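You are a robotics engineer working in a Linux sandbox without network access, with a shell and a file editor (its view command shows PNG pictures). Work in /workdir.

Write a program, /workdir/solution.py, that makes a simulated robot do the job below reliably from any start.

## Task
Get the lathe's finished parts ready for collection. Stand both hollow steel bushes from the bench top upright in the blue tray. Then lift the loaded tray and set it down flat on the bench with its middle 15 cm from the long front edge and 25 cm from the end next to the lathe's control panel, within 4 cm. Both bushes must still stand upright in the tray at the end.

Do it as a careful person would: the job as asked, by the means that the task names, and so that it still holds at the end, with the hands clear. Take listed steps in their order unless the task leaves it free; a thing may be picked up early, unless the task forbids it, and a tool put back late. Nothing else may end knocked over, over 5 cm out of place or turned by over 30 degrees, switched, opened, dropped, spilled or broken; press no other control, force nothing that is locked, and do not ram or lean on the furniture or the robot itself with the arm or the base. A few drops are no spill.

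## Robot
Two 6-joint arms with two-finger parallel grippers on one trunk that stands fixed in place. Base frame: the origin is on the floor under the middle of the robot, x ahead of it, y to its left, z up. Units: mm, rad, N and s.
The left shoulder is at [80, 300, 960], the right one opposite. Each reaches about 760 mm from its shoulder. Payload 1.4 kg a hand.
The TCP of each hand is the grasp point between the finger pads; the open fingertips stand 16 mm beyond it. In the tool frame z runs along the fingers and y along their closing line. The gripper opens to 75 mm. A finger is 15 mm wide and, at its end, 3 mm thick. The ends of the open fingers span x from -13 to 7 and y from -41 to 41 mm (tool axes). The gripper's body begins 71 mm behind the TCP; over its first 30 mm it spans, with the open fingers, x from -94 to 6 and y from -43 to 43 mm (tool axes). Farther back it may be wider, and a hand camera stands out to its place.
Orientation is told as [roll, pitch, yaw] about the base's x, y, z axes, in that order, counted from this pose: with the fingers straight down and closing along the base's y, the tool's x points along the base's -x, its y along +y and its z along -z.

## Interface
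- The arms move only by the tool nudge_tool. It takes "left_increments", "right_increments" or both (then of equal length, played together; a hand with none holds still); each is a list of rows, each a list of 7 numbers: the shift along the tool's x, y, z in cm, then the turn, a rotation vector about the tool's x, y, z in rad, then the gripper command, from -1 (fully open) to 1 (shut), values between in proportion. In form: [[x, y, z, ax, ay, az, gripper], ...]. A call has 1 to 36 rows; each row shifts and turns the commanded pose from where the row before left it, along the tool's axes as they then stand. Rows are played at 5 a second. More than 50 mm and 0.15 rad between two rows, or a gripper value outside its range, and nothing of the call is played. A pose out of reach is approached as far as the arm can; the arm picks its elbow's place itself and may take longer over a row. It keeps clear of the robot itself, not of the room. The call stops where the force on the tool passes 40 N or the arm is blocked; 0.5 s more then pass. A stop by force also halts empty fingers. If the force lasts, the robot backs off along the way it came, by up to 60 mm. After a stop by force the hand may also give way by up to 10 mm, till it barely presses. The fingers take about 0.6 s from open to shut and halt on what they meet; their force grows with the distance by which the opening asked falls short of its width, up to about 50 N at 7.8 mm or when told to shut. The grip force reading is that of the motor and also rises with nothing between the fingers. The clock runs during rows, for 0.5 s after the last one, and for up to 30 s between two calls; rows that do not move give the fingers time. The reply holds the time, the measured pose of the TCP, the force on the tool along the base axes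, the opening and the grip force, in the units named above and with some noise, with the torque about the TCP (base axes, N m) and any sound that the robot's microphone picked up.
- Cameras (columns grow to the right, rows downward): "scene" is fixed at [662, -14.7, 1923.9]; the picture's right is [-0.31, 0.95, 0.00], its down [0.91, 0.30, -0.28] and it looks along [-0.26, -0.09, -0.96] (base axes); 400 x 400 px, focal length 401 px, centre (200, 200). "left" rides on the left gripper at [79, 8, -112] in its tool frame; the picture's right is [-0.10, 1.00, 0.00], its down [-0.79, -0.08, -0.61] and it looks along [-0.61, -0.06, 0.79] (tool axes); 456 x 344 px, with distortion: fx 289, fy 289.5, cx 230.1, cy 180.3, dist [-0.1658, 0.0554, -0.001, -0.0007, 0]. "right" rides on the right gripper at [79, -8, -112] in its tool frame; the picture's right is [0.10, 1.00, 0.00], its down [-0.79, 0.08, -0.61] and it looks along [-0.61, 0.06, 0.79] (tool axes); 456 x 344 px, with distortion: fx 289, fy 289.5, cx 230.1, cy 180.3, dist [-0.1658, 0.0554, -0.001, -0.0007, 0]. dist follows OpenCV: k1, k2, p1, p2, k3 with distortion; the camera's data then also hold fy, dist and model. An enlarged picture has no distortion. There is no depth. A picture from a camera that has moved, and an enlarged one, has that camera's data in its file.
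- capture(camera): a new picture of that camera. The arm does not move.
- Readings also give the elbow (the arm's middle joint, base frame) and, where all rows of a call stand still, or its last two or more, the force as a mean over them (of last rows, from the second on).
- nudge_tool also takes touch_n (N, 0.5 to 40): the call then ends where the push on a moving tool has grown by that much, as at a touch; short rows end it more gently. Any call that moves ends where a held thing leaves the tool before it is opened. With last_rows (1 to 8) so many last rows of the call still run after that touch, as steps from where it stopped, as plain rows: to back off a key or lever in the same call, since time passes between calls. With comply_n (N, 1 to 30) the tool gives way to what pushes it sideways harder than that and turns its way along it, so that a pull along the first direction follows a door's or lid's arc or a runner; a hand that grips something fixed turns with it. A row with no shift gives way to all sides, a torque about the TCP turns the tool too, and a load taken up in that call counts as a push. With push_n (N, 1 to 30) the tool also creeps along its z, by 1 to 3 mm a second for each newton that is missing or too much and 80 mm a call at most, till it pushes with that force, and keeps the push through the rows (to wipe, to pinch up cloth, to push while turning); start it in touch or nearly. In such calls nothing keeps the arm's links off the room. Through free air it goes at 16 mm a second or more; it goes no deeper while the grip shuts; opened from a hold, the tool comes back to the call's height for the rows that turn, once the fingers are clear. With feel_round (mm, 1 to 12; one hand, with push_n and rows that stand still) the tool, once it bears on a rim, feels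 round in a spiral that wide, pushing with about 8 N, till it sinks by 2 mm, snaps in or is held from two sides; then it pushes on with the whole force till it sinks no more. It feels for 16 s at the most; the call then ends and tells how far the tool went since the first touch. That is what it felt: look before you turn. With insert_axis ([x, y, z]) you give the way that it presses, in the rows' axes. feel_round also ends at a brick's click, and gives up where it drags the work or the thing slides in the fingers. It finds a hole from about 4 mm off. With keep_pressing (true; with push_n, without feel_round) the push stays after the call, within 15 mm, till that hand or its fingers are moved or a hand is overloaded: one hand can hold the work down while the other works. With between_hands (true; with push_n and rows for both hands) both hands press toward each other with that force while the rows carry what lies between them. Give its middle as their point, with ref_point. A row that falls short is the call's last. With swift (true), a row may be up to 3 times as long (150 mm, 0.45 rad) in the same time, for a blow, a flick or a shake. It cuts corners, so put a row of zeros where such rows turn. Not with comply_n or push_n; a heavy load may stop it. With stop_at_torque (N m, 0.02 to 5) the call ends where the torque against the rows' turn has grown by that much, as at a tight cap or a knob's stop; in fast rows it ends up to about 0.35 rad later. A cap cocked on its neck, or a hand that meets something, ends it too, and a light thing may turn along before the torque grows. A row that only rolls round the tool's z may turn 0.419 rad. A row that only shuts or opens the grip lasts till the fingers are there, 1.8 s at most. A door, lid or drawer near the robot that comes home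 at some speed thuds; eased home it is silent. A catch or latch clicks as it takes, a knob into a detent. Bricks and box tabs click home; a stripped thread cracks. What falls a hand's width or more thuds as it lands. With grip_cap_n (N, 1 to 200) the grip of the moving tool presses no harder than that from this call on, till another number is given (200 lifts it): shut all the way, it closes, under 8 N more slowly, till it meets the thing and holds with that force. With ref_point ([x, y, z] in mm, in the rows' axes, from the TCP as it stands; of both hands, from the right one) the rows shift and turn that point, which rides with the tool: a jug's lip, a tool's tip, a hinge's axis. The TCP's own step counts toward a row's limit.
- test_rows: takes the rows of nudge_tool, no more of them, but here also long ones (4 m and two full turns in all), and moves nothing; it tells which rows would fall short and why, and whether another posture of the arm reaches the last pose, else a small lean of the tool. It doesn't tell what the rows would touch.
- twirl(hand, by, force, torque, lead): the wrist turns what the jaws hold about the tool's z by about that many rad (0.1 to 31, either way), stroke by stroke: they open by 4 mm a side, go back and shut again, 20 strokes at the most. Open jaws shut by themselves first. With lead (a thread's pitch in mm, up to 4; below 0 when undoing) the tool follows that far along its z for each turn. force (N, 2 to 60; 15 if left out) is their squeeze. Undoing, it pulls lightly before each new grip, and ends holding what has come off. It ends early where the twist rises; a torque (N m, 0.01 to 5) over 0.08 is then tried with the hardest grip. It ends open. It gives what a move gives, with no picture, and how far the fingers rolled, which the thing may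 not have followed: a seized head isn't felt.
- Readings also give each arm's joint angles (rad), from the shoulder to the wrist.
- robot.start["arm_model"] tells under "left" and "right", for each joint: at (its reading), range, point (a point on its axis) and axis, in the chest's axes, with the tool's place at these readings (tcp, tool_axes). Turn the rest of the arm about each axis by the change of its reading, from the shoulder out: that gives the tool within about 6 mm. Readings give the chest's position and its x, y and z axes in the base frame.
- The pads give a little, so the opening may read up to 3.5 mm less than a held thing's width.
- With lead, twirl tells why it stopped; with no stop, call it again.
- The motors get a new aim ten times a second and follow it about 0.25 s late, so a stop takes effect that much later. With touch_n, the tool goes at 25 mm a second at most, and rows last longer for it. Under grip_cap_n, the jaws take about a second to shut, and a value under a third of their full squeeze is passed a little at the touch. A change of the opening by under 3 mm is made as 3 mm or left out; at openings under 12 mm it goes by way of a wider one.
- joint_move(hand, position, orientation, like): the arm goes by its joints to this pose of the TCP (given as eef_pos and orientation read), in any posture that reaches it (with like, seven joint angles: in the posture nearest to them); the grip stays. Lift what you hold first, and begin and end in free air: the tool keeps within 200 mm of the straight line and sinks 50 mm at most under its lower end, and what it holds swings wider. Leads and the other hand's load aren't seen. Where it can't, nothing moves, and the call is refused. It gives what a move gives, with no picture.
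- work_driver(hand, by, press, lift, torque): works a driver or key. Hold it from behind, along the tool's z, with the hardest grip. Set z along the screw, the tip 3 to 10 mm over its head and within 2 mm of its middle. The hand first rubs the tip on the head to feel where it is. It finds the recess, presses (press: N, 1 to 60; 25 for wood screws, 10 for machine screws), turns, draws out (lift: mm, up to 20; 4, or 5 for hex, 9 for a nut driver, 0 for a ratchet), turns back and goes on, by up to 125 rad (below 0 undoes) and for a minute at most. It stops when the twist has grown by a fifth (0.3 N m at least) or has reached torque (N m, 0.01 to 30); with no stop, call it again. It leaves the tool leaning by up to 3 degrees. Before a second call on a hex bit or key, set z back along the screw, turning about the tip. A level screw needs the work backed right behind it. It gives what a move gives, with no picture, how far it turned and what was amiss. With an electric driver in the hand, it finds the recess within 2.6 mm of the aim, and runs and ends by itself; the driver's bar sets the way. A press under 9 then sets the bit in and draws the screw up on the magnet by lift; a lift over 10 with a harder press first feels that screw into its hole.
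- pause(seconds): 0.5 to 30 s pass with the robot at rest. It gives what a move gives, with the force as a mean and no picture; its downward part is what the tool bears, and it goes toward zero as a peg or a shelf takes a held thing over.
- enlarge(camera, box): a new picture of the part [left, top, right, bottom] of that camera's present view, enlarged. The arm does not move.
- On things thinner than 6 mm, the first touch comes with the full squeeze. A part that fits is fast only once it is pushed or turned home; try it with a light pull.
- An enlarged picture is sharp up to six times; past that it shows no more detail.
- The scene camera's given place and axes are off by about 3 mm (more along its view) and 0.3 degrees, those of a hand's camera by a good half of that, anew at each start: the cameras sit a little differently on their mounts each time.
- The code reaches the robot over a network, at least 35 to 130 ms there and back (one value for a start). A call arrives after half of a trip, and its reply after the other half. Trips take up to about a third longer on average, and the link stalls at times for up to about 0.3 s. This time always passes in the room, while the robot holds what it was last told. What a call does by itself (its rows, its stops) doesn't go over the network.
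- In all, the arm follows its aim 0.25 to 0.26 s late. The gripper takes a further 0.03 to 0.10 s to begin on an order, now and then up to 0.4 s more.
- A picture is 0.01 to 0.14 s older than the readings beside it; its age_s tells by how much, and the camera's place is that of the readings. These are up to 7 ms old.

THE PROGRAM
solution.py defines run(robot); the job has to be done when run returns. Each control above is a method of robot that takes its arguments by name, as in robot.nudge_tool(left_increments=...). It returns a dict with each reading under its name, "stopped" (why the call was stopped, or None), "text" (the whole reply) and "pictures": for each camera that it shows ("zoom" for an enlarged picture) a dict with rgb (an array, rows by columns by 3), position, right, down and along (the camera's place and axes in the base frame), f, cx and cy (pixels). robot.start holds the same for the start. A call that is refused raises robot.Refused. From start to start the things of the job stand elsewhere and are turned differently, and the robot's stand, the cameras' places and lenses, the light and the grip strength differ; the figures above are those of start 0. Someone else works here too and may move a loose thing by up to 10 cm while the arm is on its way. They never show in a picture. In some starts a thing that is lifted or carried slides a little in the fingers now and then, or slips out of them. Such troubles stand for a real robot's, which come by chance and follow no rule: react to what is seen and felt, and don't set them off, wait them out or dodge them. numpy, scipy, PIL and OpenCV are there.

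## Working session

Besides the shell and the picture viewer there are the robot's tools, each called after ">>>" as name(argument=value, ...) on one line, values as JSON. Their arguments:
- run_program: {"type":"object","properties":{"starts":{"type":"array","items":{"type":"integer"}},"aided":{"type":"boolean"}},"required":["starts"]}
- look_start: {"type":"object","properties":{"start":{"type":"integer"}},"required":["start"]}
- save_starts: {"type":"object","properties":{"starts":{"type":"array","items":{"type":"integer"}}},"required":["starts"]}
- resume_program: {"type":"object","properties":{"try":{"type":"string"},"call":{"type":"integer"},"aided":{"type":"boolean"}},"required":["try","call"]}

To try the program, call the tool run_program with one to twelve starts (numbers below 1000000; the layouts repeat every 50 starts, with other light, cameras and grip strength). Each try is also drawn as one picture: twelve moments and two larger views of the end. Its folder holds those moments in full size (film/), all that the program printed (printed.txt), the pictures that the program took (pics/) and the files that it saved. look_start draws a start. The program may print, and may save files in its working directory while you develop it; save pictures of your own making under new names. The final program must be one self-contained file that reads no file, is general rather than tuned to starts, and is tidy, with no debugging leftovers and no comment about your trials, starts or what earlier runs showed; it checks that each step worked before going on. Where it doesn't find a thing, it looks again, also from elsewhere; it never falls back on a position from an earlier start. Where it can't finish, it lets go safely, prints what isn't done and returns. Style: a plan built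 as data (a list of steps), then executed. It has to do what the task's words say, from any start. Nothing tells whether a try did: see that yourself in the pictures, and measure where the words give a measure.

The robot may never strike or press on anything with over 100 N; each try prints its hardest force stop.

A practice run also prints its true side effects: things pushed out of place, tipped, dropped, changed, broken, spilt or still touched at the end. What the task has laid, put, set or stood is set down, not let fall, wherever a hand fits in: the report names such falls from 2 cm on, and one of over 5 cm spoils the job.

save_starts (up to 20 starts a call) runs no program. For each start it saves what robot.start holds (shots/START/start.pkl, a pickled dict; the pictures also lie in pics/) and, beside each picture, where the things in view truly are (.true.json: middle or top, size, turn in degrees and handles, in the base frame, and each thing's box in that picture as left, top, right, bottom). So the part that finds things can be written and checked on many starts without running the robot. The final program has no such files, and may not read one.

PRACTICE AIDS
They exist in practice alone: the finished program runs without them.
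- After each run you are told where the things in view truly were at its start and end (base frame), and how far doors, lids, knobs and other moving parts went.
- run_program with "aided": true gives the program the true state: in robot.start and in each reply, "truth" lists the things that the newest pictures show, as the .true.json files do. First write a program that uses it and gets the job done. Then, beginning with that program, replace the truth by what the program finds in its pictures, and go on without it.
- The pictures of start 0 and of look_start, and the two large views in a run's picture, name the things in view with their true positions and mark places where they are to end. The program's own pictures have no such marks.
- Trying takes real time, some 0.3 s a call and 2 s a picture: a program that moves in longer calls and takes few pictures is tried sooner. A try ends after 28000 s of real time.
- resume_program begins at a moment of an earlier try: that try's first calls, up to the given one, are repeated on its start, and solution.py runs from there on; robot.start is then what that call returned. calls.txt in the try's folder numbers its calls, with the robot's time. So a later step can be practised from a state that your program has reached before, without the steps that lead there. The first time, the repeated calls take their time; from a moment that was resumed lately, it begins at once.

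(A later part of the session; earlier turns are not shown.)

>>> run_program(starts=[930,931,932,933,934,935,936,937,938,939])

```text
start 930: the program ran to its end; ended at 333 s after 252 calls; force stops 0; side effects: none; picture: runs/059_start930/film.png
truly, at the start (base frame, mm): turned bush middle [380.0, -223.0, 900.0], turned 0.0 degrees; finished parts tray top [490.0, -64.0, 882.0], turned -90.0 degrees; coolant-wet bush middle [739.0, 79.0, 900.0], turned 159.0 degrees; finished parts tray middle [490.0, -64.0, 894.0], turned -90.0 degrees; inspection bench top [690.0, -410.0, 880.0], turned -90.0 degrees; hex key set middle [660.0, -214.0, 894.0], turned -75.0 degrees; marker pen middle [660.0, -84.0, 889.0], turned -20.0 degrees
truly, at the end (base frame, mm): turned bush middle [443.0, 85.0, 904.0], turned -30.0 degrees; finished parts tray top [475.0, 153.0, 882.0], turned -89.0 degrees; coolant-wet bush middle [445.0, 213.0, 904.0], turned -155.0 degrees; finished parts tray middle [475.0, 153.0, 894.0], turned -89.0 degrees; inspection bench top [690.0, -410.0, 880.0], turned -90.0 degrees
truly, parts that move: comparator plunger slides from 0 (shut) to 7 (open) mm: -0 at the start, -0 to -0 on the way, -0 at the end; calliper sliding jaw slides from 0 (shut) to 150 (open) mm: -0 at the start, -0 to -0 on the way, -0 at the end
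Trouble: the fingers do not hold the bush, or not that alone
Trouble: stopped in row 4 (left hand): the held thing left the tool; the commanded pose is now the measured one
Done.

start 931: the program ran to its end; ended at 688 s after 427 calls; force stops 0; side effects: none; picture: runs/059_start931/film.png
truly, at the start (base frame, mm): turned bush middle [411.0, -210.0, 900.0], turned 123.0 degrees; finished parts tray top [504.0, -10.0, 882.0], turned -90.0 degrees; coolant-wet bush middle [812.0, 129.0, 900.0], turned 95.0 degrees; finished parts tray middle [504.0, -10.0, 894.0], turned -90.0 degrees; inspection bench top [740.0, -310.0, 880.0], turned -90.0 degrees; hex key set middle [674.0, -160.0, 894.0], turned -75.0 degrees; parts scale tare button middle [694.0, -445.0, 899.0], slid to -0.0 (shut 0.0, open 2.0)
truly, at the end (base frame, mm): turned bush middle [473.0, -76.0, 904.0], turned 96.0 degrees; finished parts tray top [504.0, -10.0, 882.0], turned -90.0 degrees; coolant-wet bush middle [812.0, 129.0, 900.0], turned 95.0 degrees; finished parts tray middle [504.0, -10.0, 894.0], turned -90.0 degrees; inspection bench top [740.0, -310.0, 880.0], turned -90.0 degrees
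truly, parts that move: parts scale tare button slides from 0 (shut) to 2 (open) mm: -0 at the start, -0 to -0 on the way, -0 at the end; comparator plunger slides from 0 (shut) to 7 (open) mm: -0 at the start, -0 to -0 on the way, -0 at the end; calliper sliding jaw slides from 0 (shut) to 150 (open) mm: -0 at the start, -0 to -0 on the way, -0 at the end
Trouble: the bush did not follow the finger
Trouble: the bush did not follow the finger
Trouble: the bush did not follow the finger
Trouble: the bush did not follow the finger
Trouble: the bush did not follow the finger
Trouble: the bush did not follow the finger
Trouble: the bush did not follow the finger
Trouble: the bush did not follow the finger
Trouble: the bush did not follow the finger
Trouble: the bush did not follow the finger
Trouble: the bush did not follow the finger
Trouble: the bush did not follow the finger
Trouble: the bush did not follow the finger
Trouble: the bush did not follow the finger
Trouble: the bush did not follow the finger
Trouble: the bush did not follow the finger
Trouble: the bush did not follow the finger
Trouble: the bush did not follow the finger
Trouble: the bush did not follow the finger
Trouble: the bush did not follow the finger
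Trouble: the bush did not follow the finger
Not done: stand the second bush in the tray; lift the loaded tray to its place

start 932: the program ran to its end; ended at 225 s after 176 calls; force stops 0; side effects: none; picture: runs/059_start932/film.png
truly, at the start (base frame, mm): turned bush middle [476.0, -254.0, 900.0], turned -32.0 degrees; finished parts tray top [501.0, 28.0, 882.0], turned -103.0 degrees; coolant-wet bush middle [782.0, 182.0, 900.0], turned 64.0 degrees; finished parts tray middle [501.0, 28.0, 894.0], turned -103.0 degrees; inspection bench top [740.0, -310.0, 880.0], turned -90.0 degrees; parts scale tare button middle [694.0, -445.0, 899.0], slid to -0.0 (shut 0.0, open 2.0); hex key set middle [710.0, -128.0, 894.0], turned -75.0 degrees
truly, at the end (base frame, mm): turned bush middle [497.0, 167.0, 904.0], turned -40.0 degrees; finished parts tray top [525.0, 235.0, 882.0], turned -83.0 degrees; coolant-wet bush middle [487.0, 296.0, 904.0], turned 87.0 degrees; finished parts tray middle [525.0, 235.0, 894.0], turned -83.0 degrees; inspection bench top [740.0, -310.0, 880.0], turned -90.0 degrees; steel blank middle [482.0, -830.0, 914.0], turned -90.0 degrees
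truly, parts that move: parts scale tare button slides from 0 (shut) to 2 (open) mm: -0 at the start, -0 to -0 on the way, -0 at the end; comparator plunger slides from 0 (shut) to 7 (open) mm: -0 at the start, -0 to -0 on the way, -0 at the end
Done.

start 933: the program ran to its end; ended at 196 s after 170 calls; force stops 0; side effects: none; picture: runs/059_start933/film.png
truly, at the start (base frame, mm): turned bush middle [473.0, -315.0, 900.0], turned -110.0 degrees; finished parts tray top [469.0, -101.0, 882.0], turned -98.0 degrees; coolant-wet bush middle [715.0, 109.0, 900.0], turned -78.0 degrees; finished parts tray middle [469.0, -101.0, 894.0], turned -98.0 degrees; inspection bench top [690.0, -410.0, 880.0], turned -90.0 degrees; hex key set middle [699.0, -260.0, 894.0], turned -75.0 degrees; parts scale tare button middle [644.0, -545.0, 899.0], slid to -0.0 (shut 0.0, open 2.0); marker pen middle [699.0, -130.0, 889.0], turned -20.0 degrees
truly, at the end (base frame, mm): turned bush middle [455.0, 74.0, 904.0], turned -117.0 degrees; finished parts tray top [478.0, 141.0, 882.0], turned -88.0 degrees; coolant-wet bush middle [443.0, 206.0, 904.0], turned -51.0 degrees; finished parts tray middle [478.0, 141.0, 894.0], turned -88.0 degrees; inspection bench top [690.0, -410.0, 880.0], turned -90.0 degrees
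truly, parts that move: parts scale tare button slides from 0 (shut) to 2 (open) mm: -0 at the start, -0 to -0 on the way, -0 at the end; comparator plunger slides from 0 (shut) to 7 (open) mm: -0 at the start, -0 to -0 on the way, -0 at the end
Trouble: stopped in row 5 (left hand): the held thing left the tool; the commanded pose is now the measured one
Done.

start 934: the program ran to its end; ended at 147 s after 133 calls; force stops 0; side effects: none; picture: runs/059_start934/film.png
truly, at the start (base frame, mm): turned bush middle [631.0, -232.0, 900.0], turned 178.0 degrees; finished parts tray top [489.0, -27.0, 882.0], turned -112.0 degrees; coolant-wet bush middle [695.0, 257.0, 900.0], turned 68.0 degrees; finished parts tray middle [489.0, -27.0, 894.0], turned -112.0 degrees; inspection bench top [740.0, -310.0, 880.0], turned -90.0 degrees; parts scale tare button middle [694.0, -445.0, 899.0], slid to -0.0 (shut 0.0, open 2.0); hex key set middle [710.0, -189.0, 894.0], turned -75.0 degrees
truly, at the end (base frame, mm): turned bush middle [486.0, 313.0, 904.0], turned -162.0 degrees; finished parts tray top [530.0, 244.0, 882.0], turned -83.0 degrees; coolant-wet bush middle [504.0, 170.0, 904.0], turned 63.0 degrees; finished parts tray middle [530.0, 244.0, 894.0], turned -83.0 degrees; inspection bench top [740.0, -310.0, 880.0], turned -90.0 degrees
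truly, parts that move: parts scale tare button slides from 0 (shut) to 2 (open) mm: -0 at the start, -0 to -0 on the way, -0 at the end; comparator plunger slides from 0 (shut) to 7 (open) mm: -0 at the start, -0 to -0 on the way, -0 at the end
Done.

start 935: the program ran to its end; ended at 177 s after 158 calls; force stops 0; side effects: none; picture: runs/059_start935/film.png
truly, at the start (base frame, mm): turned bush middle [567.0, -311.0, 900.0], turned 136.0 degrees; finished parts tray top [487.0, -115.0, 882.0], turned 133.0 degrees; coolant-wet bush middle [674.0, 73.0, 900.0], turned -95.0 degrees; finished parts tray middle [487.0, -115.0, 894.0], turned 133.0 degrees; inspection bench top [740.0, -410.0, 880.0], turned -90.0 degrees
truly, at the end (base frame, mm): turned bush middle [492.0, 74.0, 904.0], turned 125.0 degrees; finished parts tray top [533.0, 144.0, 882.0], turned 88.0 degrees; coolant-wet bush middle [497.0, 207.0, 904.0], turned 140.0 degrees; finished parts tray middle [533.0, 144.0, 894.0], turned 88.0 degrees; inspection bench top [740.0, -410.0, 880.0], turned -90.0 degrees
truly, parts that move: comparator plunger slides from 0 (shut) to 7 (open) mm: -0 at the start, -0 to -0 on the way, -0 at the end
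Done.

start 936: the program ran to its end; ended at 134 s after 125 calls; force stops 0; side effects: none; picture: runs/059_start936/film.png
truly, at the start (base frame, mm): turned bush middle [463.0, -189.0, 900.0], turned -127.0 degrees; finished parts tray top [446.0, -2.0, 882.0], turned 92.0 degrees; coolant-wet bush middle [596.0, 184.0, 900.0], turned -62.0 degrees; finished parts tray middle [446.0, -2.0, 894.0], turned 92.0 degrees; inspection bench top [740.0, -310.0, 880.0], turned -90.0 degrees; hex key set middle [651.0, -160.0, 894.0], turned -75.0 degrees; parts scale tare button middle [694.0, -445.0, 899.0], slid to -0.0 (shut 0.0, open 2.0); marker pen middle [651.0, -30.0, 889.0], turned -20.0 degrees
truly, at the end (base frame, mm): turned bush middle [501.0, 171.0, 904.0], turned -147.0 degrees; finished parts tray top [528.0, 242.0, 882.0], turned 97.0 degrees; coolant-wet bush middle [489.0, 306.0, 904.0], turned -27.0 degrees; finished parts tray middle [528.0, 242.0, 894.0], turned 97.0 degrees; inspection bench top [740.0, -310.0, 880.0], turned -90.0 degrees; steel blank middle [482.0, -830.0, 914.0], turned -90.0 degrees
truly, parts that move: parts scale tare button slides from 0 (shut) to 2 (open) mm: -0 at the start, -0 to -0 on the way, -0 at the end; comparator plunger slides from 0 (shut) to 7 (open) mm: -0 at the start, -0 to -0 on the way, -0 at the end
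Done.

start 937: the program ran to its end; ended at 160 s after 142 calls; force stops 0; side effects: none; picture: runs/059_start937/film.png
truly, at the start (base frame, mm): turned bush middle [553.0, -301.0, 900.0], turned 97.0 degrees; finished parts tray top [502.0, -87.0, 882.0], turned 73.0 degrees; coolant-wet bush middle [675.0, 116.0, 900.0], turned -174.0 degrees; finished parts tray middle [502.0, -87.0, 894.0], turned 73.0 degrees; inspection bench top [690.0, -360.0, 880.0], turned -90.0 degrees; parts scale tare button middle [644.0, -495.0, 899.0], slid to -0.0 (shut 0.0, open 2.0); hex key set middle [711.0, -210.0, 894.0], turned -75.0 degrees; parts scale middle [730.0, -440.0, 889.0], turned -90.0 degrees
truly, at the end (base frame, mm): turned bush middle [446.0, 124.0, 904.0], turned 87.0 degrees; finished parts tray top [478.0, 194.0, 882.0], turned 93.0 degrees; coolant-wet bush middle [440.0, 258.0, 904.0], turned -123.0 degrees; finished parts tray middle [478.0, 194.0, 894.0], turned 93.0 degrees; inspection bench top [690.0, -360.0, 880.0], turned -90.0 degrees; steel blank middle [432.0, -880.0, 914.0], turned -90.0 degrees
truly, parts that move: parts scale tare button slides from 0 (shut) to 2 (open) mm: -0 at the start, -0 to -0 on the way, -0 at the end; comparator plunger slides from 0 (shut) to 7 (open) mm: -0 at the start, -0 to -0 on the way, -0 at the end; calliper sliding jaw slides from 0 (shut) to 150 (open) mm: -0 at the start, -0 to -0 on the way, -0 at the end
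Trouble: the fingers do not hold the bush, or not that alone
Done.

start 938: the program ran to its end; ended at 183 s after 166 calls; force stops 0; side effects: none; picture: runs/059_start938/film.png
truly, at the start (base frame, mm): turned bush middle [543.0, -202.0, 900.0], turned 81.0 degrees; finished parts tray top [458.0, 106.0, 882.0], turned -76.0 degrees; coolant-wet bush middle [740.0, 284.0, 900.0], turned -142.0 degrees; finished parts tray middle [458.0, 106.0, 894.0], turned -76.0 degrees; inspection bench top [690.0, -160.0, 880.0], turned -90.0 degrees; parts scale tare button middle [644.0, -295.0, 899.0], slid to -0.0 (shut 0.0, open 2.0); batch card middle [650.0, -420.0, 881.0], turned -86.0 degrees; marker pen middle [660.0, 93.0, 889.0], turned -20.0 degrees; parts scale middle [730.0, -240.0, 889.0], turned -90.0 degrees; hex key set middle [660.0, -37.0, 894.0], turned -75.0 degrees
truly, at the end (base frame, mm): turned bush middle [485.0, 323.0, 904.0], turned 79.0 degrees; finished parts tray top [478.0, 393.0, 882.0], turned -68.0 degrees; coolant-wet bush middle [418.0, 449.0, 904.0], turned -110.0 degrees; finished parts tray middle [478.0, 393.0, 894.0], turned -68.0 degrees; inspection bench top [690.0, -160.0, 880.0], turned -90.0 degrees; steel blank middle [432.0, -680.0, 914.0], turned -90.0 degrees; steel blank middle [508.0, -680.0, 914.0], turned -90.0 degrees; blank tray middle [470.0, -760.0, 894.0], turned -90.0 degrees; steel blank middle [432.0, -840.0, 914.0], turned -90.0 degrees
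truly, parts that move: parts scale tare button slides from 0 (shut) to 2 (open) mm: -0 at the start, -0 to -0 on the way, -0 at the end; comparator plunger slides from 0 (shut) to 7 (open) mm: -0 at the start, -0 to -0 on the way, -0 at the end; calliper sliding jaw slides from 0 (shut) to 150 (open) mm: -0 at the start, -0 to -0 on the way, -0 at the end
Trouble: stopped in row 5 (left hand): the held thing left the tool; the commanded pose is now the measured one
Done.

start 939: the program ran to its end; ended at 379 s after 275 calls; force stops 0; side effects: none; picture: runs/059_start939/film.png
truly, at the start (base frame, mm): turned bush middle [834.0, -219.0, 900.0], turned 57.0 degrees; finished parts tray top [614.0, -107.0, 882.0], turned -45.0 degrees; coolant-wet bush middle [701.0, 225.0, 900.0], turned 40.0 degrees; finished parts tray middle [614.0, -107.0, 894.0], turned -45.0 degrees; inspection bench top [1025.0, -120.0, 880.0], turned -45.0 degrees
truly, at the end (base frame, mm): turned bush middle [427.0, 165.0, 904.0], turned 125.0 degrees; finished parts tray top [478.0, 123.0, 882.0], turned -5.0 degrees; coolant-wet bush middle [420.0, 92.0, 904.0], turned 28.0 degrees; finished parts tray middle [478.0, 123.0, 894.0], turned -5.0 degrees; inspection bench top [1025.0, -120.0, 880.0], turned -45.0 degrees
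truly, parts that move: comparator plunger slides from 0 (shut) to 7 (open) mm: -0 at the start, -0 to -0 on the way, -0 at the end; parts scale tare button slides from 0 (shut) to 2 (open) mm: -0 at the start, -0 to -0 on the way, -0 at the end; calliper sliding jaw slides from 0 (shut) to 150 (open) mm: -0 at the start, -0 to -0 on the way, -0 at the end
Done.
```

>>> run_program(starts=[940,941,942,943,944,945,946,947,948,949])

```text
start 940: the program ran to its end; ended at 218 s after 191 calls; force stops 0; side effects: none; picture: runs/060_start940/film.png
truly, at the start (base frame, mm): turned bush middle [509.0, -226.0, 900.0], turned -145.0 degrees; finished parts tray top [458.0, -10.0, 882.0], turned -90.0 degrees; coolant-wet bush middle [699.0, 201.0, 900.0], turned -39.0 degrees; finished parts tray middle [458.0, -10.0, 894.0], turned -90.0 degrees; inspection bench top [690.0, -310.0, 880.0], turned -90.0 degrees; hex key set middle [628.0, -160.0, 894.0], turned -75.0 degrees; marker pen middle [628.0, -30.0, 889.0], turned -20.0 degrees; parts scale middle [730.0, -390.0, 889.0], turned -90.0 degrees
truly, at the end (base frame, mm): turned bush middle [459.0, 182.0, 904.0], turned 136.0 degrees; finished parts tray top [480.0, 250.0, 882.0], turned -89.0 degrees; coolant-wet bush middle [453.0, 320.0, 904.0], turned -5.0 degrees; finished parts tray middle [480.0, 250.0, 894.0], turned -89.0 degrees; inspection bench top [690.0, -310.0, 880.0], turned -90.0 degrees; steel blank middle [432.0, -830.0, 914.0], turned -90.0 degrees
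truly, parts that move: comparator plunger slides from 0 (shut) to 7 (open) mm: -0 at the start, -0 to -0 on the way, -0 at the end; parts scale tare button slides from 0 (shut) to 2 (open) mm: -0 at the start, -0 to -0 on the way, -0 at the end; calliper sliding jaw slides from 0 (shut) to 150 (open) mm: -0 at the start, -0 to -0 on the way, -0 at the end
Trouble: the bush is no longer where it was
Trouble: stopped in row 4 (right hand): the held thing left the tool; the commanded pose is now the measured one
Trouble: stopped in row 4 (left hand): the held thing left the tool; the commanded pose is now the measured one
Trouble: stopped in row 5 (left hand): the held thing left the tool; the commanded pose is now the measured one
Done.

start 941: the program ran to its end; ended at 254 s after 196 calls; force stops 0; side effects: none; picture: runs/060_start941/film.png
truly, at the start (base frame, mm): turned bush middle [435.0, -349.0, 900.0], turned -17.0 degrees; finished parts tray top [465.0, -174.0, 882.0], turned -85.0 degrees; coolant-wet bush middle [745.0, 42.0, 900.0], turned -77.0 degrees; finished parts tray middle [465.0, -174.0, 894.0], turned -85.0 degrees; batch card middle [650.0, -720.0, 881.0], turned -86.0 degrees; parts scale middle [730.0, -540.0, 889.0], turned -90.0 degrees
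truly, at the end (base frame, mm): turned bush middle [446.0, 29.0, 904.0], turned 33.0 degrees; finished parts tray top [480.0, 98.0, 882.0], turned -90.0 degrees; coolant-wet bush middle [443.0, 166.0, 904.0], turned -66.0 degrees; finished parts tray middle [480.0, 98.0, 894.0], turned -90.0 degrees
truly, parts that move: comparator plunger slides from 0 (shut) to 7 (open) mm: -0 at the start, -0 to -0 on the way, -0 at the end; calliper sliding jaw slides from 0 (shut) to 150 (open) mm: -0 at the start, -0 to -0 on the way, -0 at the end; parts scale tare button slides from 0 (shut) to 2 (open) mm: -0 at the start, -0 to -0 on the way, -0 at the end
Trouble: the bush is no longer where it was
Done.

start 942: the program ran to its end; ended at 204 s after 170 calls; force stops 0; side effects: none; picture: runs/060_start942/film.png
truly, at the start (base frame, mm): turned bush middle [591.0, -246.0, 900.0], turned 90.0 degrees; finished parts tray top [562.0, -42.0, 882.0], turned -85.0 degrees; coolant-wet bush middle [657.0, 201.0, 900.0], turned -169.0 degrees; finished parts tray middle [562.0, -42.0, 894.0], turned -85.0 degrees; inspection bench top [740.0, -360.0, 880.0], turned -90.0 degrees
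truly, at the end (base frame, mm): turned bush middle [499.0, 137.0, 904.0], turned 72.0 degrees; finished parts tray top [529.0, 203.0, 882.0], turned -91.0 degrees; coolant-wet bush middle [501.0, 271.0, 904.0], turned -163.0 degrees; finished parts tray middle [529.0, 203.0, 894.0], turned -91.0 degrees; inspection bench top [740.0, -360.0, 880.0], turned -90.0 degrees
truly, parts that move: comparator plunger slides from 0 (shut) to 7 (open) mm: -0 at the start, -0 to -0 on the way, -0 at the end; calliper sliding jaw slides from 0 (shut) to 150 (open) mm: -0 at the start, -0 to -0 on the way, -0 at the end
Trouble: the bush is no longer where it was
Trouble: the fingers do not hold the bush, or not that alone
Done.

start 943: the program ran to its end; ended at 513 s after 362 calls; force stops 0; side effects: none; picture: runs/060_start943/film.png
truly, at the start (base frame, mm): turned bush middle [558.0, -225.0, 900.0], turned 107.0 degrees; finished parts tray top [584.0, -10.0, 882.0], turned -90.0 degrees; coolant-wet bush middle [824.0, 163.0, 900.0], turned -162.0 degrees; finished parts tray middle [584.0, -10.0, 894.0], turned -90.0 degrees; inspection bench top [840.0, -310.0, 880.0], turned -90.0 degrees; hex key set middle [754.0, -160.0, 894.0], turned -75.0 degrees; parts scale tare button middle [794.0, -445.0, 899.0], slid to -0.0 (shut 0.0, open 2.0); marker pen middle [754.0, -30.0, 889.0], turned -20.0 degrees
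truly, at the end (base frame, mm): turned bush middle [627.0, 180.0, 904.0], turned 117.0 degrees; finished parts tray top [630.0, 251.0, 882.0], turned -70.0 degrees; coolant-wet bush middle [580.0, 305.0, 904.0], turned -125.0 degrees; finished parts tray middle [630.0, 251.0, 894.0], turned -70.0 degrees; inspection bench top [840.0, -310.0, 880.0], turned -90.0 degrees
truly, parts that move: parts scale tare button slides from 0 (shut) to 2 (open) mm: -0 at the start, -0 to -0 on the way, -0 at the end; comparator plunger slides from 0 (shut) to 7 (open) mm: -0 at the start, -0 to -0 on the way, -0 at the end
Trouble: the bush is no longer where it was
Done.

start 944: the program ran to its end; ended at 225 s after 183 calls; force stops 0; side effects: none; picture: runs/060_start944/film.png
truly, at the start (base frame, mm): turned bush middle [482.0, -344.0, 900.0], turned 138.0 degrees; finished parts tray top [433.0, -60.0, 882.0], turned -90.0 degrees; coolant-wet bush middle [676.0, 151.0, 900.0], turned 2.0 degrees; finished parts tray middle [433.0, -60.0, 894.0], turned -90.0 degrees; inspection bench top [690.0, -360.0, 880.0], turned -90.0 degrees; batch card middle [650.0, -620.0, 881.0], turned -86.0 degrees; hex key set middle [603.0, -210.0, 894.0], turned -75.0 degrees
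truly, at the end (base frame, mm): turned bush middle [448.0, 115.0, 904.0], turned 127.0 degrees; finished parts tray top [479.0, 185.0, 882.0], turned -90.0 degrees; coolant-wet bush middle [454.0, 256.0, 904.0], turned 5.0 degrees; finished parts tray middle [479.0, 185.0, 894.0], turned -90.0 degrees; inspection bench top [690.0, -360.0, 880.0], turned -90.0 degrees; steel blank middle [432.0, -880.0, 914.0], turned -90.0 degrees
truly, parts that move: comparator plunger slides from 0 (shut) to 7 (open) mm: -0 at the start, -0 to -0 on the way, -0 at the end; parts scale tare button slides from 0 (shut) to 2 (open) mm: -0 at the start, -0 to -0 on the way, -0 at the end; calliper sliding jaw slides from 0 (shut) to 150 (open) mm: -0 at the start, -0 to -0 on the way, -0 at the end
Trouble: the bush is no longer where it was
Done.

start 945: the program ran to its end; ended at 174 s after 150 calls; force stops 0; side effects: none; picture: runs/060_start945/film.png
truly, at the start (base frame, mm): turned bush middle [506.0, -314.0, 900.0], turned -169.0 degrees; finished parts tray top [453.0, -110.0, 882.0], turned -90.0 degrees; coolant-wet bush middle [667.0, 152.0, 900.0], turned -126.0 degrees; finished parts tray middle [453.0, -110.0, 894.0], turned -90.0 degrees; inspection bench top [740.0, -410.0, 880.0], turned -90.0 degrees; hex key set middle [623.0, -260.0, 894.0], turned -75.0 degrees; marker pen middle [623.0, -130.0, 889.0], turned -20.0 degrees
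truly, at the end (base frame, mm): turned bush middle [498.0, 72.0, 904.0], turned 179.0 degrees; finished parts tray top [523.0, 140.0, 882.0], turned -91.0 degrees; coolant-wet bush middle [495.0, 207.0, 904.0], turned -99.0 degrees; finished parts tray middle [523.0, 140.0, 894.0], turned -91.0 degrees; inspection bench top [740.0, -410.0, 880.0], turned -90.0 degrees
truly, parts that move: comparator plunger slides from 0 (shut) to 7 (open) mm: -0 at the start, -0 to -0 on the way, -0 at the end
Trouble: the fingers do not hold the bush, or not that alone
Trouble: the bush is no longer where it was
Done.

start 946: the program ran to its end; ended at 139 s after 135 calls; force stops 0; side effects: none; picture: runs/060_start946/film.png
truly, at the start (base frame, mm): turned bush middle [400.0, -228.0, 900.0], turned -20.0 degrees; finished parts tray top [423.0, 40.0, 882.0], turned -90.0 degrees; coolant-wet bush middle [655.0, 192.0, 900.0], turned -70.0 degrees; finished parts tray middle [423.0, 40.0, 894.0], turned -90.0 degrees; inspection bench top [690.0, -260.0, 880.0], turned -90.0 degrees; hex key set middle [593.0, -110.0, 894.0], turned -75.0 degrees; marker pen middle [593.0, 20.0, 889.0], turned -20.0 degrees; batch card middle [650.0, -520.0, 881.0], turned -86.0 degrees; parts scale middle [730.0, -340.0, 889.0], turned -90.0 degrees
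truly, at the end (base frame, mm): turned bush middle [450.0, 225.0, 904.0], turned -11.0 degrees; finished parts tray top [474.0, 298.0, 882.0], turned -80.0 degrees; coolant-wet bush middle [433.0, 357.0, 904.0], turned -37.0 degrees; finished parts tray middle [474.0, 298.0, 894.0], turned -80.0 degrees; inspection bench top [690.0, -260.0, 880.0], turned -90.0 degrees; steel blank middle [432.0, -860.0, 914.0], turned -90.0 degrees; blank tray middle [470.0, -860.0, 894.0], turned -90.0 degrees
truly, parts that move: parts scale tare button slides from 0 (shut) to 2 (open) mm: -0 at the start, -0 to -0 on the way, -0 at the end; comparator plunger slides from 0 (shut) to 7 (open) mm: -0 at the start, -0 to -0 on the way, -0 at the end; calliper sliding jaw slides from 0 (shut) to 150 (open) mm: -0 at the start, -0 to -0 on the way, -0 at the end
Trouble: the bush is no longer where it was
Done.

start 947: the program ran to its end; ended at 134 s after 126 calls; force stops 0; side effects: none; picture: runs/060_start947/film.png
truly, at the start (base frame, mm): turned bush middle [459.0, -351.0, 900.0], turned -114.0 degrees; finished parts tray top [397.0, -160.0, 882.0], turned -90.0 degrees; coolant-wet bush middle [595.0, -19.0, 900.0], turned -159.0 degrees; finished parts tray middle [397.0, -160.0, 894.0], turned -90.0 degrees; inspection bench top [690.0, -460.0, 880.0], turned -90.0 degrees; hex key set middle [567.0, -310.0, 894.0], turned -75.0 degrees; marker pen middle [567.0, -180.0, 889.0], turned -20.0 degrees
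truly, at the end (base frame, mm): turned bush middle [459.0, 42.0, 904.0], turned -109.0 degrees; finished parts tray top [484.0, 109.0, 882.0], turned -90.0 degrees; coolant-wet bush middle [451.0, 168.0, 904.0], turned -115.0 degrees; finished parts tray middle [484.0, 109.0, 894.0], turned -90.0 degrees; inspection bench top [690.0, -460.0, 880.0], turned -90.0 degrees
truly, parts that move: comparator plunger slides from 0 (shut) to 7 (open) mm: -0 at the start, -0 to -0 on the way, -0 at the end
Done.

start 948: the program ran to its end; ended at 127 s after 123 calls; force stops 0; side effects: none; picture: runs/060_start948/film.png
truly, at the start (base frame, mm): turned bush middle [480.0, -368.0, 900.0], turned 63.0 degrees; finished parts tray top [442.0, -60.0, 882.0], turned -90.0 degrees; coolant-wet bush middle [597.0, 39.0, 900.0], turned -111.0 degrees; finished parts tray middle [442.0, -60.0, 894.0], turned -90.0 degrees; inspection bench top [740.0, -360.0, 880.0], turned -90.0 degrees; parts scale tare button middle [694.0, -495.0, 899.0], slid to -0.0 (shut 0.0, open 2.0)
truly, at the end (base frame, mm): turned bush middle [512.0, 136.0, 904.0], turned 63.0 degrees; finished parts tray top [531.0, 206.0, 882.0], turned -84.0 degrees; coolant-wet bush middle [492.0, 270.0, 904.0], turned -68.0 degrees; finished parts tray middle [531.0, 206.0, 894.0], turned -84.0 degrees; inspection bench top [740.0, -360.0, 880.0], turned -90.0 degrees
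truly, parts that move: parts scale tare button slides from 0 (shut) to 2 (open) mm: -0 at the start, -0 to -0 on the way, -0 at the end; comparator plunger slides from 0 (shut) to 7 (open) mm: -0 at the start, -0 to -0 on the way, -0 at the end
Done.

start 949: the program ran to its end; ended at 204 s after 192 calls; force stops 0; side effects: none; picture: runs/060_start949/film.png
truly, at the start (base frame, mm): turned bush middle [390.0, -271.0, 900.0], turned 2.0 degrees; finished parts tray top [402.0, -34.0, 882.0], turned 88.0 degrees; coolant-wet bush middle [564.0, 89.0, 900.0], turned -75.0 degrees; finished parts tray middle [402.0, -34.0, 894.0], turned 88.0 degrees; inspection bench top [690.0, -310.0, 880.0], turned -90.0 degrees; batch card middle [650.0, -570.0, 881.0], turned -86.0 degrees; marker pen middle [596.0, -30.0, 889.0], turned -20.0 degrees; hex key set middle [596.0, -160.0, 894.0], turned -75.0 degrees
truly, at the end (base frame, mm): turned bush middle [449.0, 167.0, 904.0], turned 39.0 degrees; finished parts tray top [479.0, 240.0, 882.0], turned 93.0 degrees; coolant-wet bush middle [441.0, 309.0, 904.0], turned -49.0 degrees; finished parts tray middle [479.0, 240.0, 894.0], turned 93.0 degrees; inspection bench top [690.0, -310.0, 880.0], turned -90.0 degrees; steel blank middle [432.0, -830.0, 914.0], turned -90.0 degrees
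truly, parts that move: parts scale tare button slides from 0 (shut) to 2 (open) mm: -0 at the start, -0 to -0 on the way, -0 at the end; comparator plunger slides from 0 (shut) to 7 (open) mm: -0 at the start, -0 to -0 on the way, -0 at the end
Trouble: stopped in row 5 (left hand): the held thing left the tool; the commanded pose is now the measured one
Trouble: stopped in row 4 (left hand): the held thing left the tool; the commanded pose is now the measured one
Done.
```

>>> run_program(starts=[950,951,952,953,954,955,956,957,958,959])

```text
start 950: the program ran to its end; ended at 137 s after 136 calls; force stops 0; side effects: none; picture: runs/061_start950/film.png
truly, at the start (base frame, mm): turned bush middle [530.0, -372.0, 900.0], turned -49.0 degrees; finished parts tray top [404.0, -123.0, 882.0], turned -98.0 degrees; coolant-wet bush middle [621.0, 84.0, 900.0], turned 34.0 degrees; finished parts tray middle [404.0, -123.0, 894.0], turned -98.0 degrees; inspection bench top [690.0, -410.0, 880.0], turned -90.0 degrees; parts scale tare button middle [644.0, -545.0, 899.0], slid to -0.0 (shut 0.0, open 2.0); batch card middle [650.0, -670.0, 881.0], turned -86.0 degrees; hex key set middle [601.0, -260.0, 894.0], turned -75.0 degrees; parts scale middle [730.0, -490.0, 889.0], turned -90.0 degrees
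truly, at the end (base frame, mm): turned bush middle [441.0, 74.0, 904.0], turned -34.0 degrees; finished parts tray top [475.0, 142.0, 882.0], turned -88.0 degrees; coolant-wet bush middle [438.0, 208.0, 904.0], turned 67.0 degrees; finished parts tray middle [475.0, 142.0, 894.0], turned -88.0 degrees; inspection bench top [690.0, -410.0, 880.0], turned -90.0 degrees
truly, parts that move: parts scale tare button slides from 0 (shut) to 2 (open) mm: -0 at the start, -0 to -0 on the way, -0 at the end; comparator plunger slides from 0 (shut) to 7 (open) mm: -0 at the start, -0 to -0 on the way, -0 at the end
Trouble: the bush is no longer where it was
Done.

start 951: the program ran to its end; ended at 128 s after 126 calls; force stops 0; side effects: none; picture: runs/061_start951/film.png
truly, at the start (base frame, mm): turned bush middle [467.0, -342.0, 900.0], turned -106.0 degrees; finished parts tray top [404.0, -60.0, 882.0], turned -90.0 degrees; coolant-wet bush middle [567.0, 83.0, 900.0], turned 58.0 degrees; finished parts tray middle [404.0, -60.0, 894.0], turned -90.0 degrees; inspection bench top [690.0, -360.0, 880.0], turned -90.0 degrees; hex key set middle [574.0, -210.0, 894.0], turned -75.0 degrees; marker pen middle [574.0, -80.0, 889.0], turned -20.0 degrees; parts scale tare button middle [644.0, -495.0, 899.0], slid to -0.0 (shut 0.0, open 2.0); parts scale middle [730.0, -440.0, 889.0], turned -90.0 degrees
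truly, at the end (base frame, mm): turned bush middle [450.0, 125.0, 904.0], turned -111.0 degrees; finished parts tray top [479.0, 195.0, 882.0], turned -89.0 degrees; coolant-wet bush middle [447.0, 260.0, 904.0], turned 87.0 degrees; finished parts tray middle [479.0, 195.0, 894.0], turned -89.0 degrees; inspection bench top [690.0, -360.0, 880.0], turned -90.0 degrees; steel blank middle [432.0, -880.0, 914.0], turned -90.0 degrees
truly, parts that move: parts scale tare button slides from 0 (shut) to 2 (open) mm: -0 at the start, -0 to -0 on the way, -0 at the end; comparator plunger slides from 0 (shut) to 7 (open) mm: -0 at the start, -0 to -0 on the way, -0 at the end
Done.

start 952: the program ran to its end; ended at 322 s after 307 calls; force stops 0; side effects: none; picture: runs/061_start952/film.png
truly, at the start (base frame, mm): turned bush middle [492.0, -312.0, 900.0], turned -7.0 degrees; finished parts tray top [421.0, -26.0, 882.0], turned -91.0 degrees; coolant-wet bush middle [608.0, 119.0, 900.0], turned -121.0 degrees; finished parts tray middle [421.0, -26.0, 894.0], turned -91.0 degrees; inspection bench top [690.0, -360.0, 880.0], turned -90.0 degrees; hex key set middle [660.0, -150.0, 894.0], turned -75.0 degrees; parts scale tare button middle [644.0, -495.0, 899.0], slid to -0.0 (shut 0.0, open 2.0); parts scale middle [730.0, -440.0, 889.0], turned -90.0 degrees
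truly, at the end (base frame, mm): turned bush middle [455.0, 262.0, 904.0], turned -94.0 degrees; finished parts tray top [484.0, 199.0, 882.0], turned -92.0 degrees; coolant-wet bush middle [450.0, 127.0, 904.0], turned -81.0 degrees; finished parts tray middle [484.0, 199.0, 894.0], turned -92.0 degrees; inspection bench top [690.0, -360.0, 880.0], turned -90.0 degrees; steel blank middle [432.0, -880.0, 914.0], turned -90.0 degrees
truly, parts that move: parts scale tare button slides from 0 (shut) to 2 (open) mm: -0 at the start, -0 to -0 on the way, -0 at the end; comparator plunger slides from 0 (shut) to 7 (open) mm: -0 at the start, -0 to -0 on the way, -0 at the end
Trouble: stopped in row 4 (right hand): the held thing left the tool; the commanded pose is now the measured one
Trouble: the fingers do not hold the bush, or not that alone
Trouble: the fingers do not hold the bush, or not that alone
Trouble: the fingers do not hold the bush, or not that alone
Trouble: stopped in row 1 (left hand): the held thing left the tool; the commanded pose is now the measured one
Trouble: stopped in row 5 (left hand): the held thing left the tool; the commanded pose is now the measured one
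Done.

start 953: the program ran to its end; ended at 132 s after 125 calls; force stops 0; side effects: none; picture: runs/061_start953/film.png
truly, at the start (base frame, mm): turned bush middle [469.0, -129.0, 900.0], turned 158.0 degrees; finished parts tray top [443.0, 40.0, 882.0], turned -90.0 degrees; coolant-wet bush middle [687.0, 159.0, 900.0], turned -81.0 degrees; finished parts tray middle [443.0, 40.0, 894.0], turned -90.0 degrees; inspection bench top [690.0, -260.0, 880.0], turned -90.0 degrees; hex key set middle [613.0, -110.0, 894.0], turned -75.0 degrees; marker pen middle [613.0, 20.0, 889.0], turned -20.0 degrees; parts scale middle [730.0, -340.0, 889.0], turned -90.0 degrees
truly, at the end (base frame, mm): turned bush middle [468.0, 218.0, 904.0], turned 76.0 degrees; finished parts tray top [481.0, 290.0, 882.0], turned -80.0 degrees; coolant-wet bush middle [441.0, 349.0, 904.0], turned -47.0 degrees; finished parts tray middle [481.0, 290.0, 894.0], turned -80.0 degrees; inspection bench top [690.0, -260.0, 880.0], turned -90.0 degrees; steel blank middle [432.0, -860.0, 914.0], turned -90.0 degrees
truly, parts that move: parts scale tare button slides from 0 (shut) to 2 (open) mm: -0 at the start, -0 to -0 on the way, -0 at the end; comparator plunger slides from 0 (shut) to 7 (open) mm: -0 at the start, -0 to -0 on the way, -0 at the end; calliper sliding jaw slides from 0 (shut) to 150 (open) mm: -0 at the start, -0 to -0 on the way, -0 at the end
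Done.

start 954: the program ran to its end; ended at 212 s after 179 calls; force stops 0; side effects: none; picture: runs/061_start954/film.png
truly, at the start (base frame, mm): turned bush middle [499.0, -232.0, 900.0], turned 156.0 degrees; finished parts tray top [416.0, -66.0, 882.0], turned -88.0 degrees; coolant-wet bush middle [738.0, 62.0, 900.0], turned -165.0 degrees; finished parts tray middle [416.0, -66.0, 894.0], turned -88.0 degrees; inspection bench top [690.0, -360.0, 880.0], turned -90.0 degrees; hex key set middle [613.0, -210.0, 894.0], turned -75.0 degrees; marker pen middle [613.0, -80.0, 889.0], turned -20.0 degrees; parts scale middle [730.0, -440.0, 889.0], turned -90.0 degrees
truly, at the end (base frame, mm): turned bush middle [455.0, 119.0, 904.0], turned 105.0 degrees; finished parts tray top [483.0, 189.0, 882.0], turned -88.0 degrees; coolant-wet bush middle [448.0, 259.0, 904.0], turned -131.0 degrees; finished parts tray middle [483.0, 189.0, 894.0], turned -88.0 degrees; inspection bench top [690.0, -360.0, 880.0], turned -90.0 degrees; steel blank middle [432.0, -880.0, 914.0], turned -90.0 degrees
truly, parts that move: comparator plunger slides from 0 (shut) to 7 (open) mm: -0 at the start, -0 to -0 on the way, -0 at the end; calliper sliding jaw slides from 0 (shut) to 150 (open) mm: -0 at the start, -0 to -0 on the way, -0 at the end
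Trouble: stopped in row 1 (right hand): the held thing left the tool; the commanded pose is now the measured one
Done.

start 955: the program ran to its end; ended at 127 s after 125 calls; force stops 0; side effects: none; picture: runs/061_start955/film.png
truly, at the start (base frame, mm): turned bush middle [567.0, -219.0, 900.0], turned -144.0 degrees; finished parts tray top [418.0, -85.0, 882.0], turned 79.0 degrees; coolant-wet bush middle [659.0, 90.0, 900.0], turned 139.0 degrees; finished parts tray middle [418.0, -85.0, 894.0], turned 79.0 degrees; inspection bench top [640.0, -360.0, 880.0], turned -90.0 degrees; batch card middle [600.0, -620.0, 881.0], turned -86.0 degrees
truly, at the end (base frame, mm): turned bush middle [404.0, 117.0, 904.0], turned -157.0 degrees; finished parts tray top [431.0, 185.0, 882.0], turned 89.0 degrees; coolant-wet bush middle [399.0, 256.0, 904.0], turned 170.0 degrees; finished parts tray middle [431.0, 185.0, 894.0], turned 89.0 degrees; inspection bench top [640.0, -360.0, 880.0], turned -90.0 degrees; steel blank middle [382.0, -880.0, 914.0], turned -90.0 degrees; steel blank middle [458.0, -880.0, 914.0], turned -90.0 degrees
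truly, parts that move: parts scale tare button slides from 0 (shut) to 2 (open) mm: -0 at the start, -0 to -0 on the way, -0 at the end; comparator plunger slides from 0 (shut) to 7 (open) mm: -0 at the start, -0 to -0 on the way, -0 at the end
Done.

start 956: the program ran to its end; ended at 186 s after 161 calls; force stops 0; side effects: none; picture: runs/061_start956/film.png
truly, at the start (base frame, mm): turned bush middle [589.0, -259.0, 900.0], turned 106.0 degrees; finished parts tray top [436.0, -49.0, 882.0], turned -9.0 degrees; coolant-wet bush middle [616.0, 58.0, 900.0], turned 97.0 degrees; finished parts tray middle [436.0, -49.0, 894.0], turned -9.0 degrees; inspection bench top [690.0, -360.0, 880.0], turned -90.0 degrees; hex key set middle [660.0, -178.0, 894.0], turned -75.0 degrees; parts scale tare button middle [644.0, -495.0, 899.0], slid to -0.0 (shut 0.0, open 2.0); marker pen middle [660.0, -48.0, 889.0], turned -20.0 degrees; parts scale middle [730.0, -440.0, 889.0], turned -90.0 degrees
truly, at the end (base frame, mm): turned bush middle [548.0, 240.0, 904.0], turned -176.0 degrees; finished parts tray top [476.0, 196.0, 882.0], turned 1.0 degrees; coolant-wet bush middle [413.0, 225.0, 904.0], turned 57.0 degrees; finished parts tray middle [476.0, 196.0, 894.0], turned 1.0 degrees; inspection bench top [690.0, -360.0, 880.0], turned -90.0 degrees; steel blank middle [432.0, -880.0, 914.0], turned -90.0 degrees
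truly, parts that move: parts scale tare button slides from 0 (shut) to 2 (open) mm: -0 at the start, -0 to -0 on the way, -0 at the end; comparator plunger slides from 0 (shut) to 7 (open) mm: -0 at the start, -0 to -0 on the way, -0 at the end
Trouble: stopped in row 4 (left hand): the held thing left the tool; the commanded pose is now the measured one
Done.

start 957: the program ran to its end; ended at 137 s after 126 calls; force stops 0; side effects: none; picture: runs/061_start957/film.png
truly, at the start (base frame, mm): turned bush middle [500.0, -298.0, 900.0], turned 59.0 degrees; finished parts tray top [475.0, -60.0, 882.0], turned -90.0 degrees; coolant-wet bush middle [655.0, 206.0, 900.0], turned -60.0 degrees; finished parts tray middle [475.0, -60.0, 894.0], turned -90.0 degrees; inspection bench top [740.0, -360.0, 880.0], turned -90.0 degrees; hex key set middle [645.0, -210.0, 894.0], turned -75.0 degrees; marker pen middle [645.0, -80.0, 889.0], turned -20.0 degrees; parts scale tare button middle [694.0, -495.0, 899.0], slid to -0.0 (shut 0.0, open 2.0)
truly, at the end (base frame, mm): turned bush middle [498.0, 136.0, 904.0], turned 54.0 degrees; finished parts tray top [531.0, 200.0, 882.0], turned -90.0 degrees; coolant-wet bush middle [499.0, 268.0, 904.0], turned -43.0 degrees; finished parts tray middle [531.0, 200.0, 894.0], turned -90.0 degrees; inspection bench top [740.0, -360.0, 880.0], turned -90.0 degrees
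truly, parts that move: parts scale tare button slides from 0 (shut) to 2 (open) mm: -0 at the start, -0 to -0 on the way, -0 at the end; comparator plunger slides from 0 (shut) to 7 (open) mm: -0 at the start, -0 to -0 on the way, -0 at the end
Done.

start 958: the program ran to its end; ended at 349 s after 260 calls; force stops 0; side effects: none; picture: runs/061_start958/film.png
truly, at the start (base frame, mm): turned bush middle [646.0, -167.0, 900.0], turned -21.0 degrees; finished parts tray top [554.0, 49.0, 882.0], turned -160.0 degrees; coolant-wet bush middle [823.0, 207.0, 900.0], turned -38.0 degrees; finished parts tray middle [554.0, 49.0, 894.0], turned -160.0 degrees; inspection bench top [740.0, -210.0, 880.0], turned -90.0 degrees; batch card middle [700.0, -470.0, 881.0], turned -86.0 degrees
truly, at the end (base frame, mm): turned bush middle [463.0, 366.0, 904.0], turned 27.0 degrees; finished parts tray top [532.0, 336.0, 882.0], turned -178.0 degrees; coolant-wet bush middle [610.0, 372.0, 904.0], turned -129.0 degrees; finished parts tray middle [532.0, 336.0, 894.0], turned -178.0 degrees; inspection bench top [740.0, -210.0, 880.0], turned -90.0 degrees; steel blank middle [558.0, -730.0, 914.0], turned -90.0 degrees
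truly, parts that move: comparator plunger slides from 0 (shut) to 7 (open) mm: -0 at the start, -0 to -0 on the way, -0 at the end; calliper sliding jaw slides from 0 (shut) to 150 (open) mm: -0 at the start, -0 to -0 on the way, -0 at the end
Trouble: a pose was out of reach
Done.

start 959: the program ran to its end; ended at 133 s after 129 calls; force stops 0; side effects: none; picture: runs/061_start959/film.png
truly, at the start (base frame, mm): turned bush middle [506.0, -187.0, 900.0], turned 34.0 degrees; finished parts tray top [432.0, 6.0, 882.0], turned -90.0 degrees; coolant-wet bush middle [629.0, 198.0, 900.0], turned -22.0 degrees; finished parts tray middle [432.0, 6.0, 894.0], turned -90.0 degrees; inspection bench top [690.0, -310.0, 880.0], turned -90.0 degrees; parts scale tare button middle [644.0, -445.0, 899.0], slid to -0.0 (shut 0.0, open 2.0); hex key set middle [660.0, -109.0, 894.0], turned -75.0 degrees; parts scale middle [730.0, -390.0, 889.0], turned -90.0 degrees; batch card middle [650.0, -570.0, 881.0], turned -86.0 degrees; marker pen middle [660.0, 21.0, 889.0], turned -20.0 degrees
truly, at the end (base frame, mm): turned bush middle [454.0, 180.0, 904.0], turned 25.0 degrees; finished parts tray top [481.0, 247.0, 882.0], turned -85.0 degrees; coolant-wet bush middle [447.0, 312.0, 904.0], turned 12.0 degrees; finished parts tray middle [481.0, 247.0, 894.0], turned -85.0 degrees; inspection bench top [690.0, -310.0, 880.0], turned -90.0 degrees
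truly, parts that move: parts scale tare button slides from 0 (shut) to 2 (open) mm: -0 at the start, -0 to -0 on the way, -0 at the end; comparator plunger slides from 0 (shut) to 7 (open) mm: -0 at the start, -0 to -0 on the way, -0 at the end
Done.
```

```bash
cd /workdir && cmp solution.py final_v2.py && echo same && wc -l solution.py && ls
```

```text
same
1444 solution.py
__pycache__
build.sh
cal.py
dev.py
e1.py
e2.py
e3.py
ed.py
exp
final_v1.py
final_v2.py
firsts.py
h.sh
kinfit.py
lint.py
ly.py
m812.png
mont.py
moves.py
o.sh
pics
pulls.py
pv.py
px.sh
runs
shots
slides.py
solution.py
src
src_old1
src_old2
src_old3
src_old4
start0
t1.py
t10.py
t11.py
t12.py
t13.py
t14.py
t15.py
t16.py
t17.py
t18.py
t19.py
t2.py
t20.py
t21.py
t22.py
t23.py
t24.py
t3.py
t4.py
t5.py
t6.py
t7.py
t8.py
t9.py
tab.py
tidy.py
v.png
```

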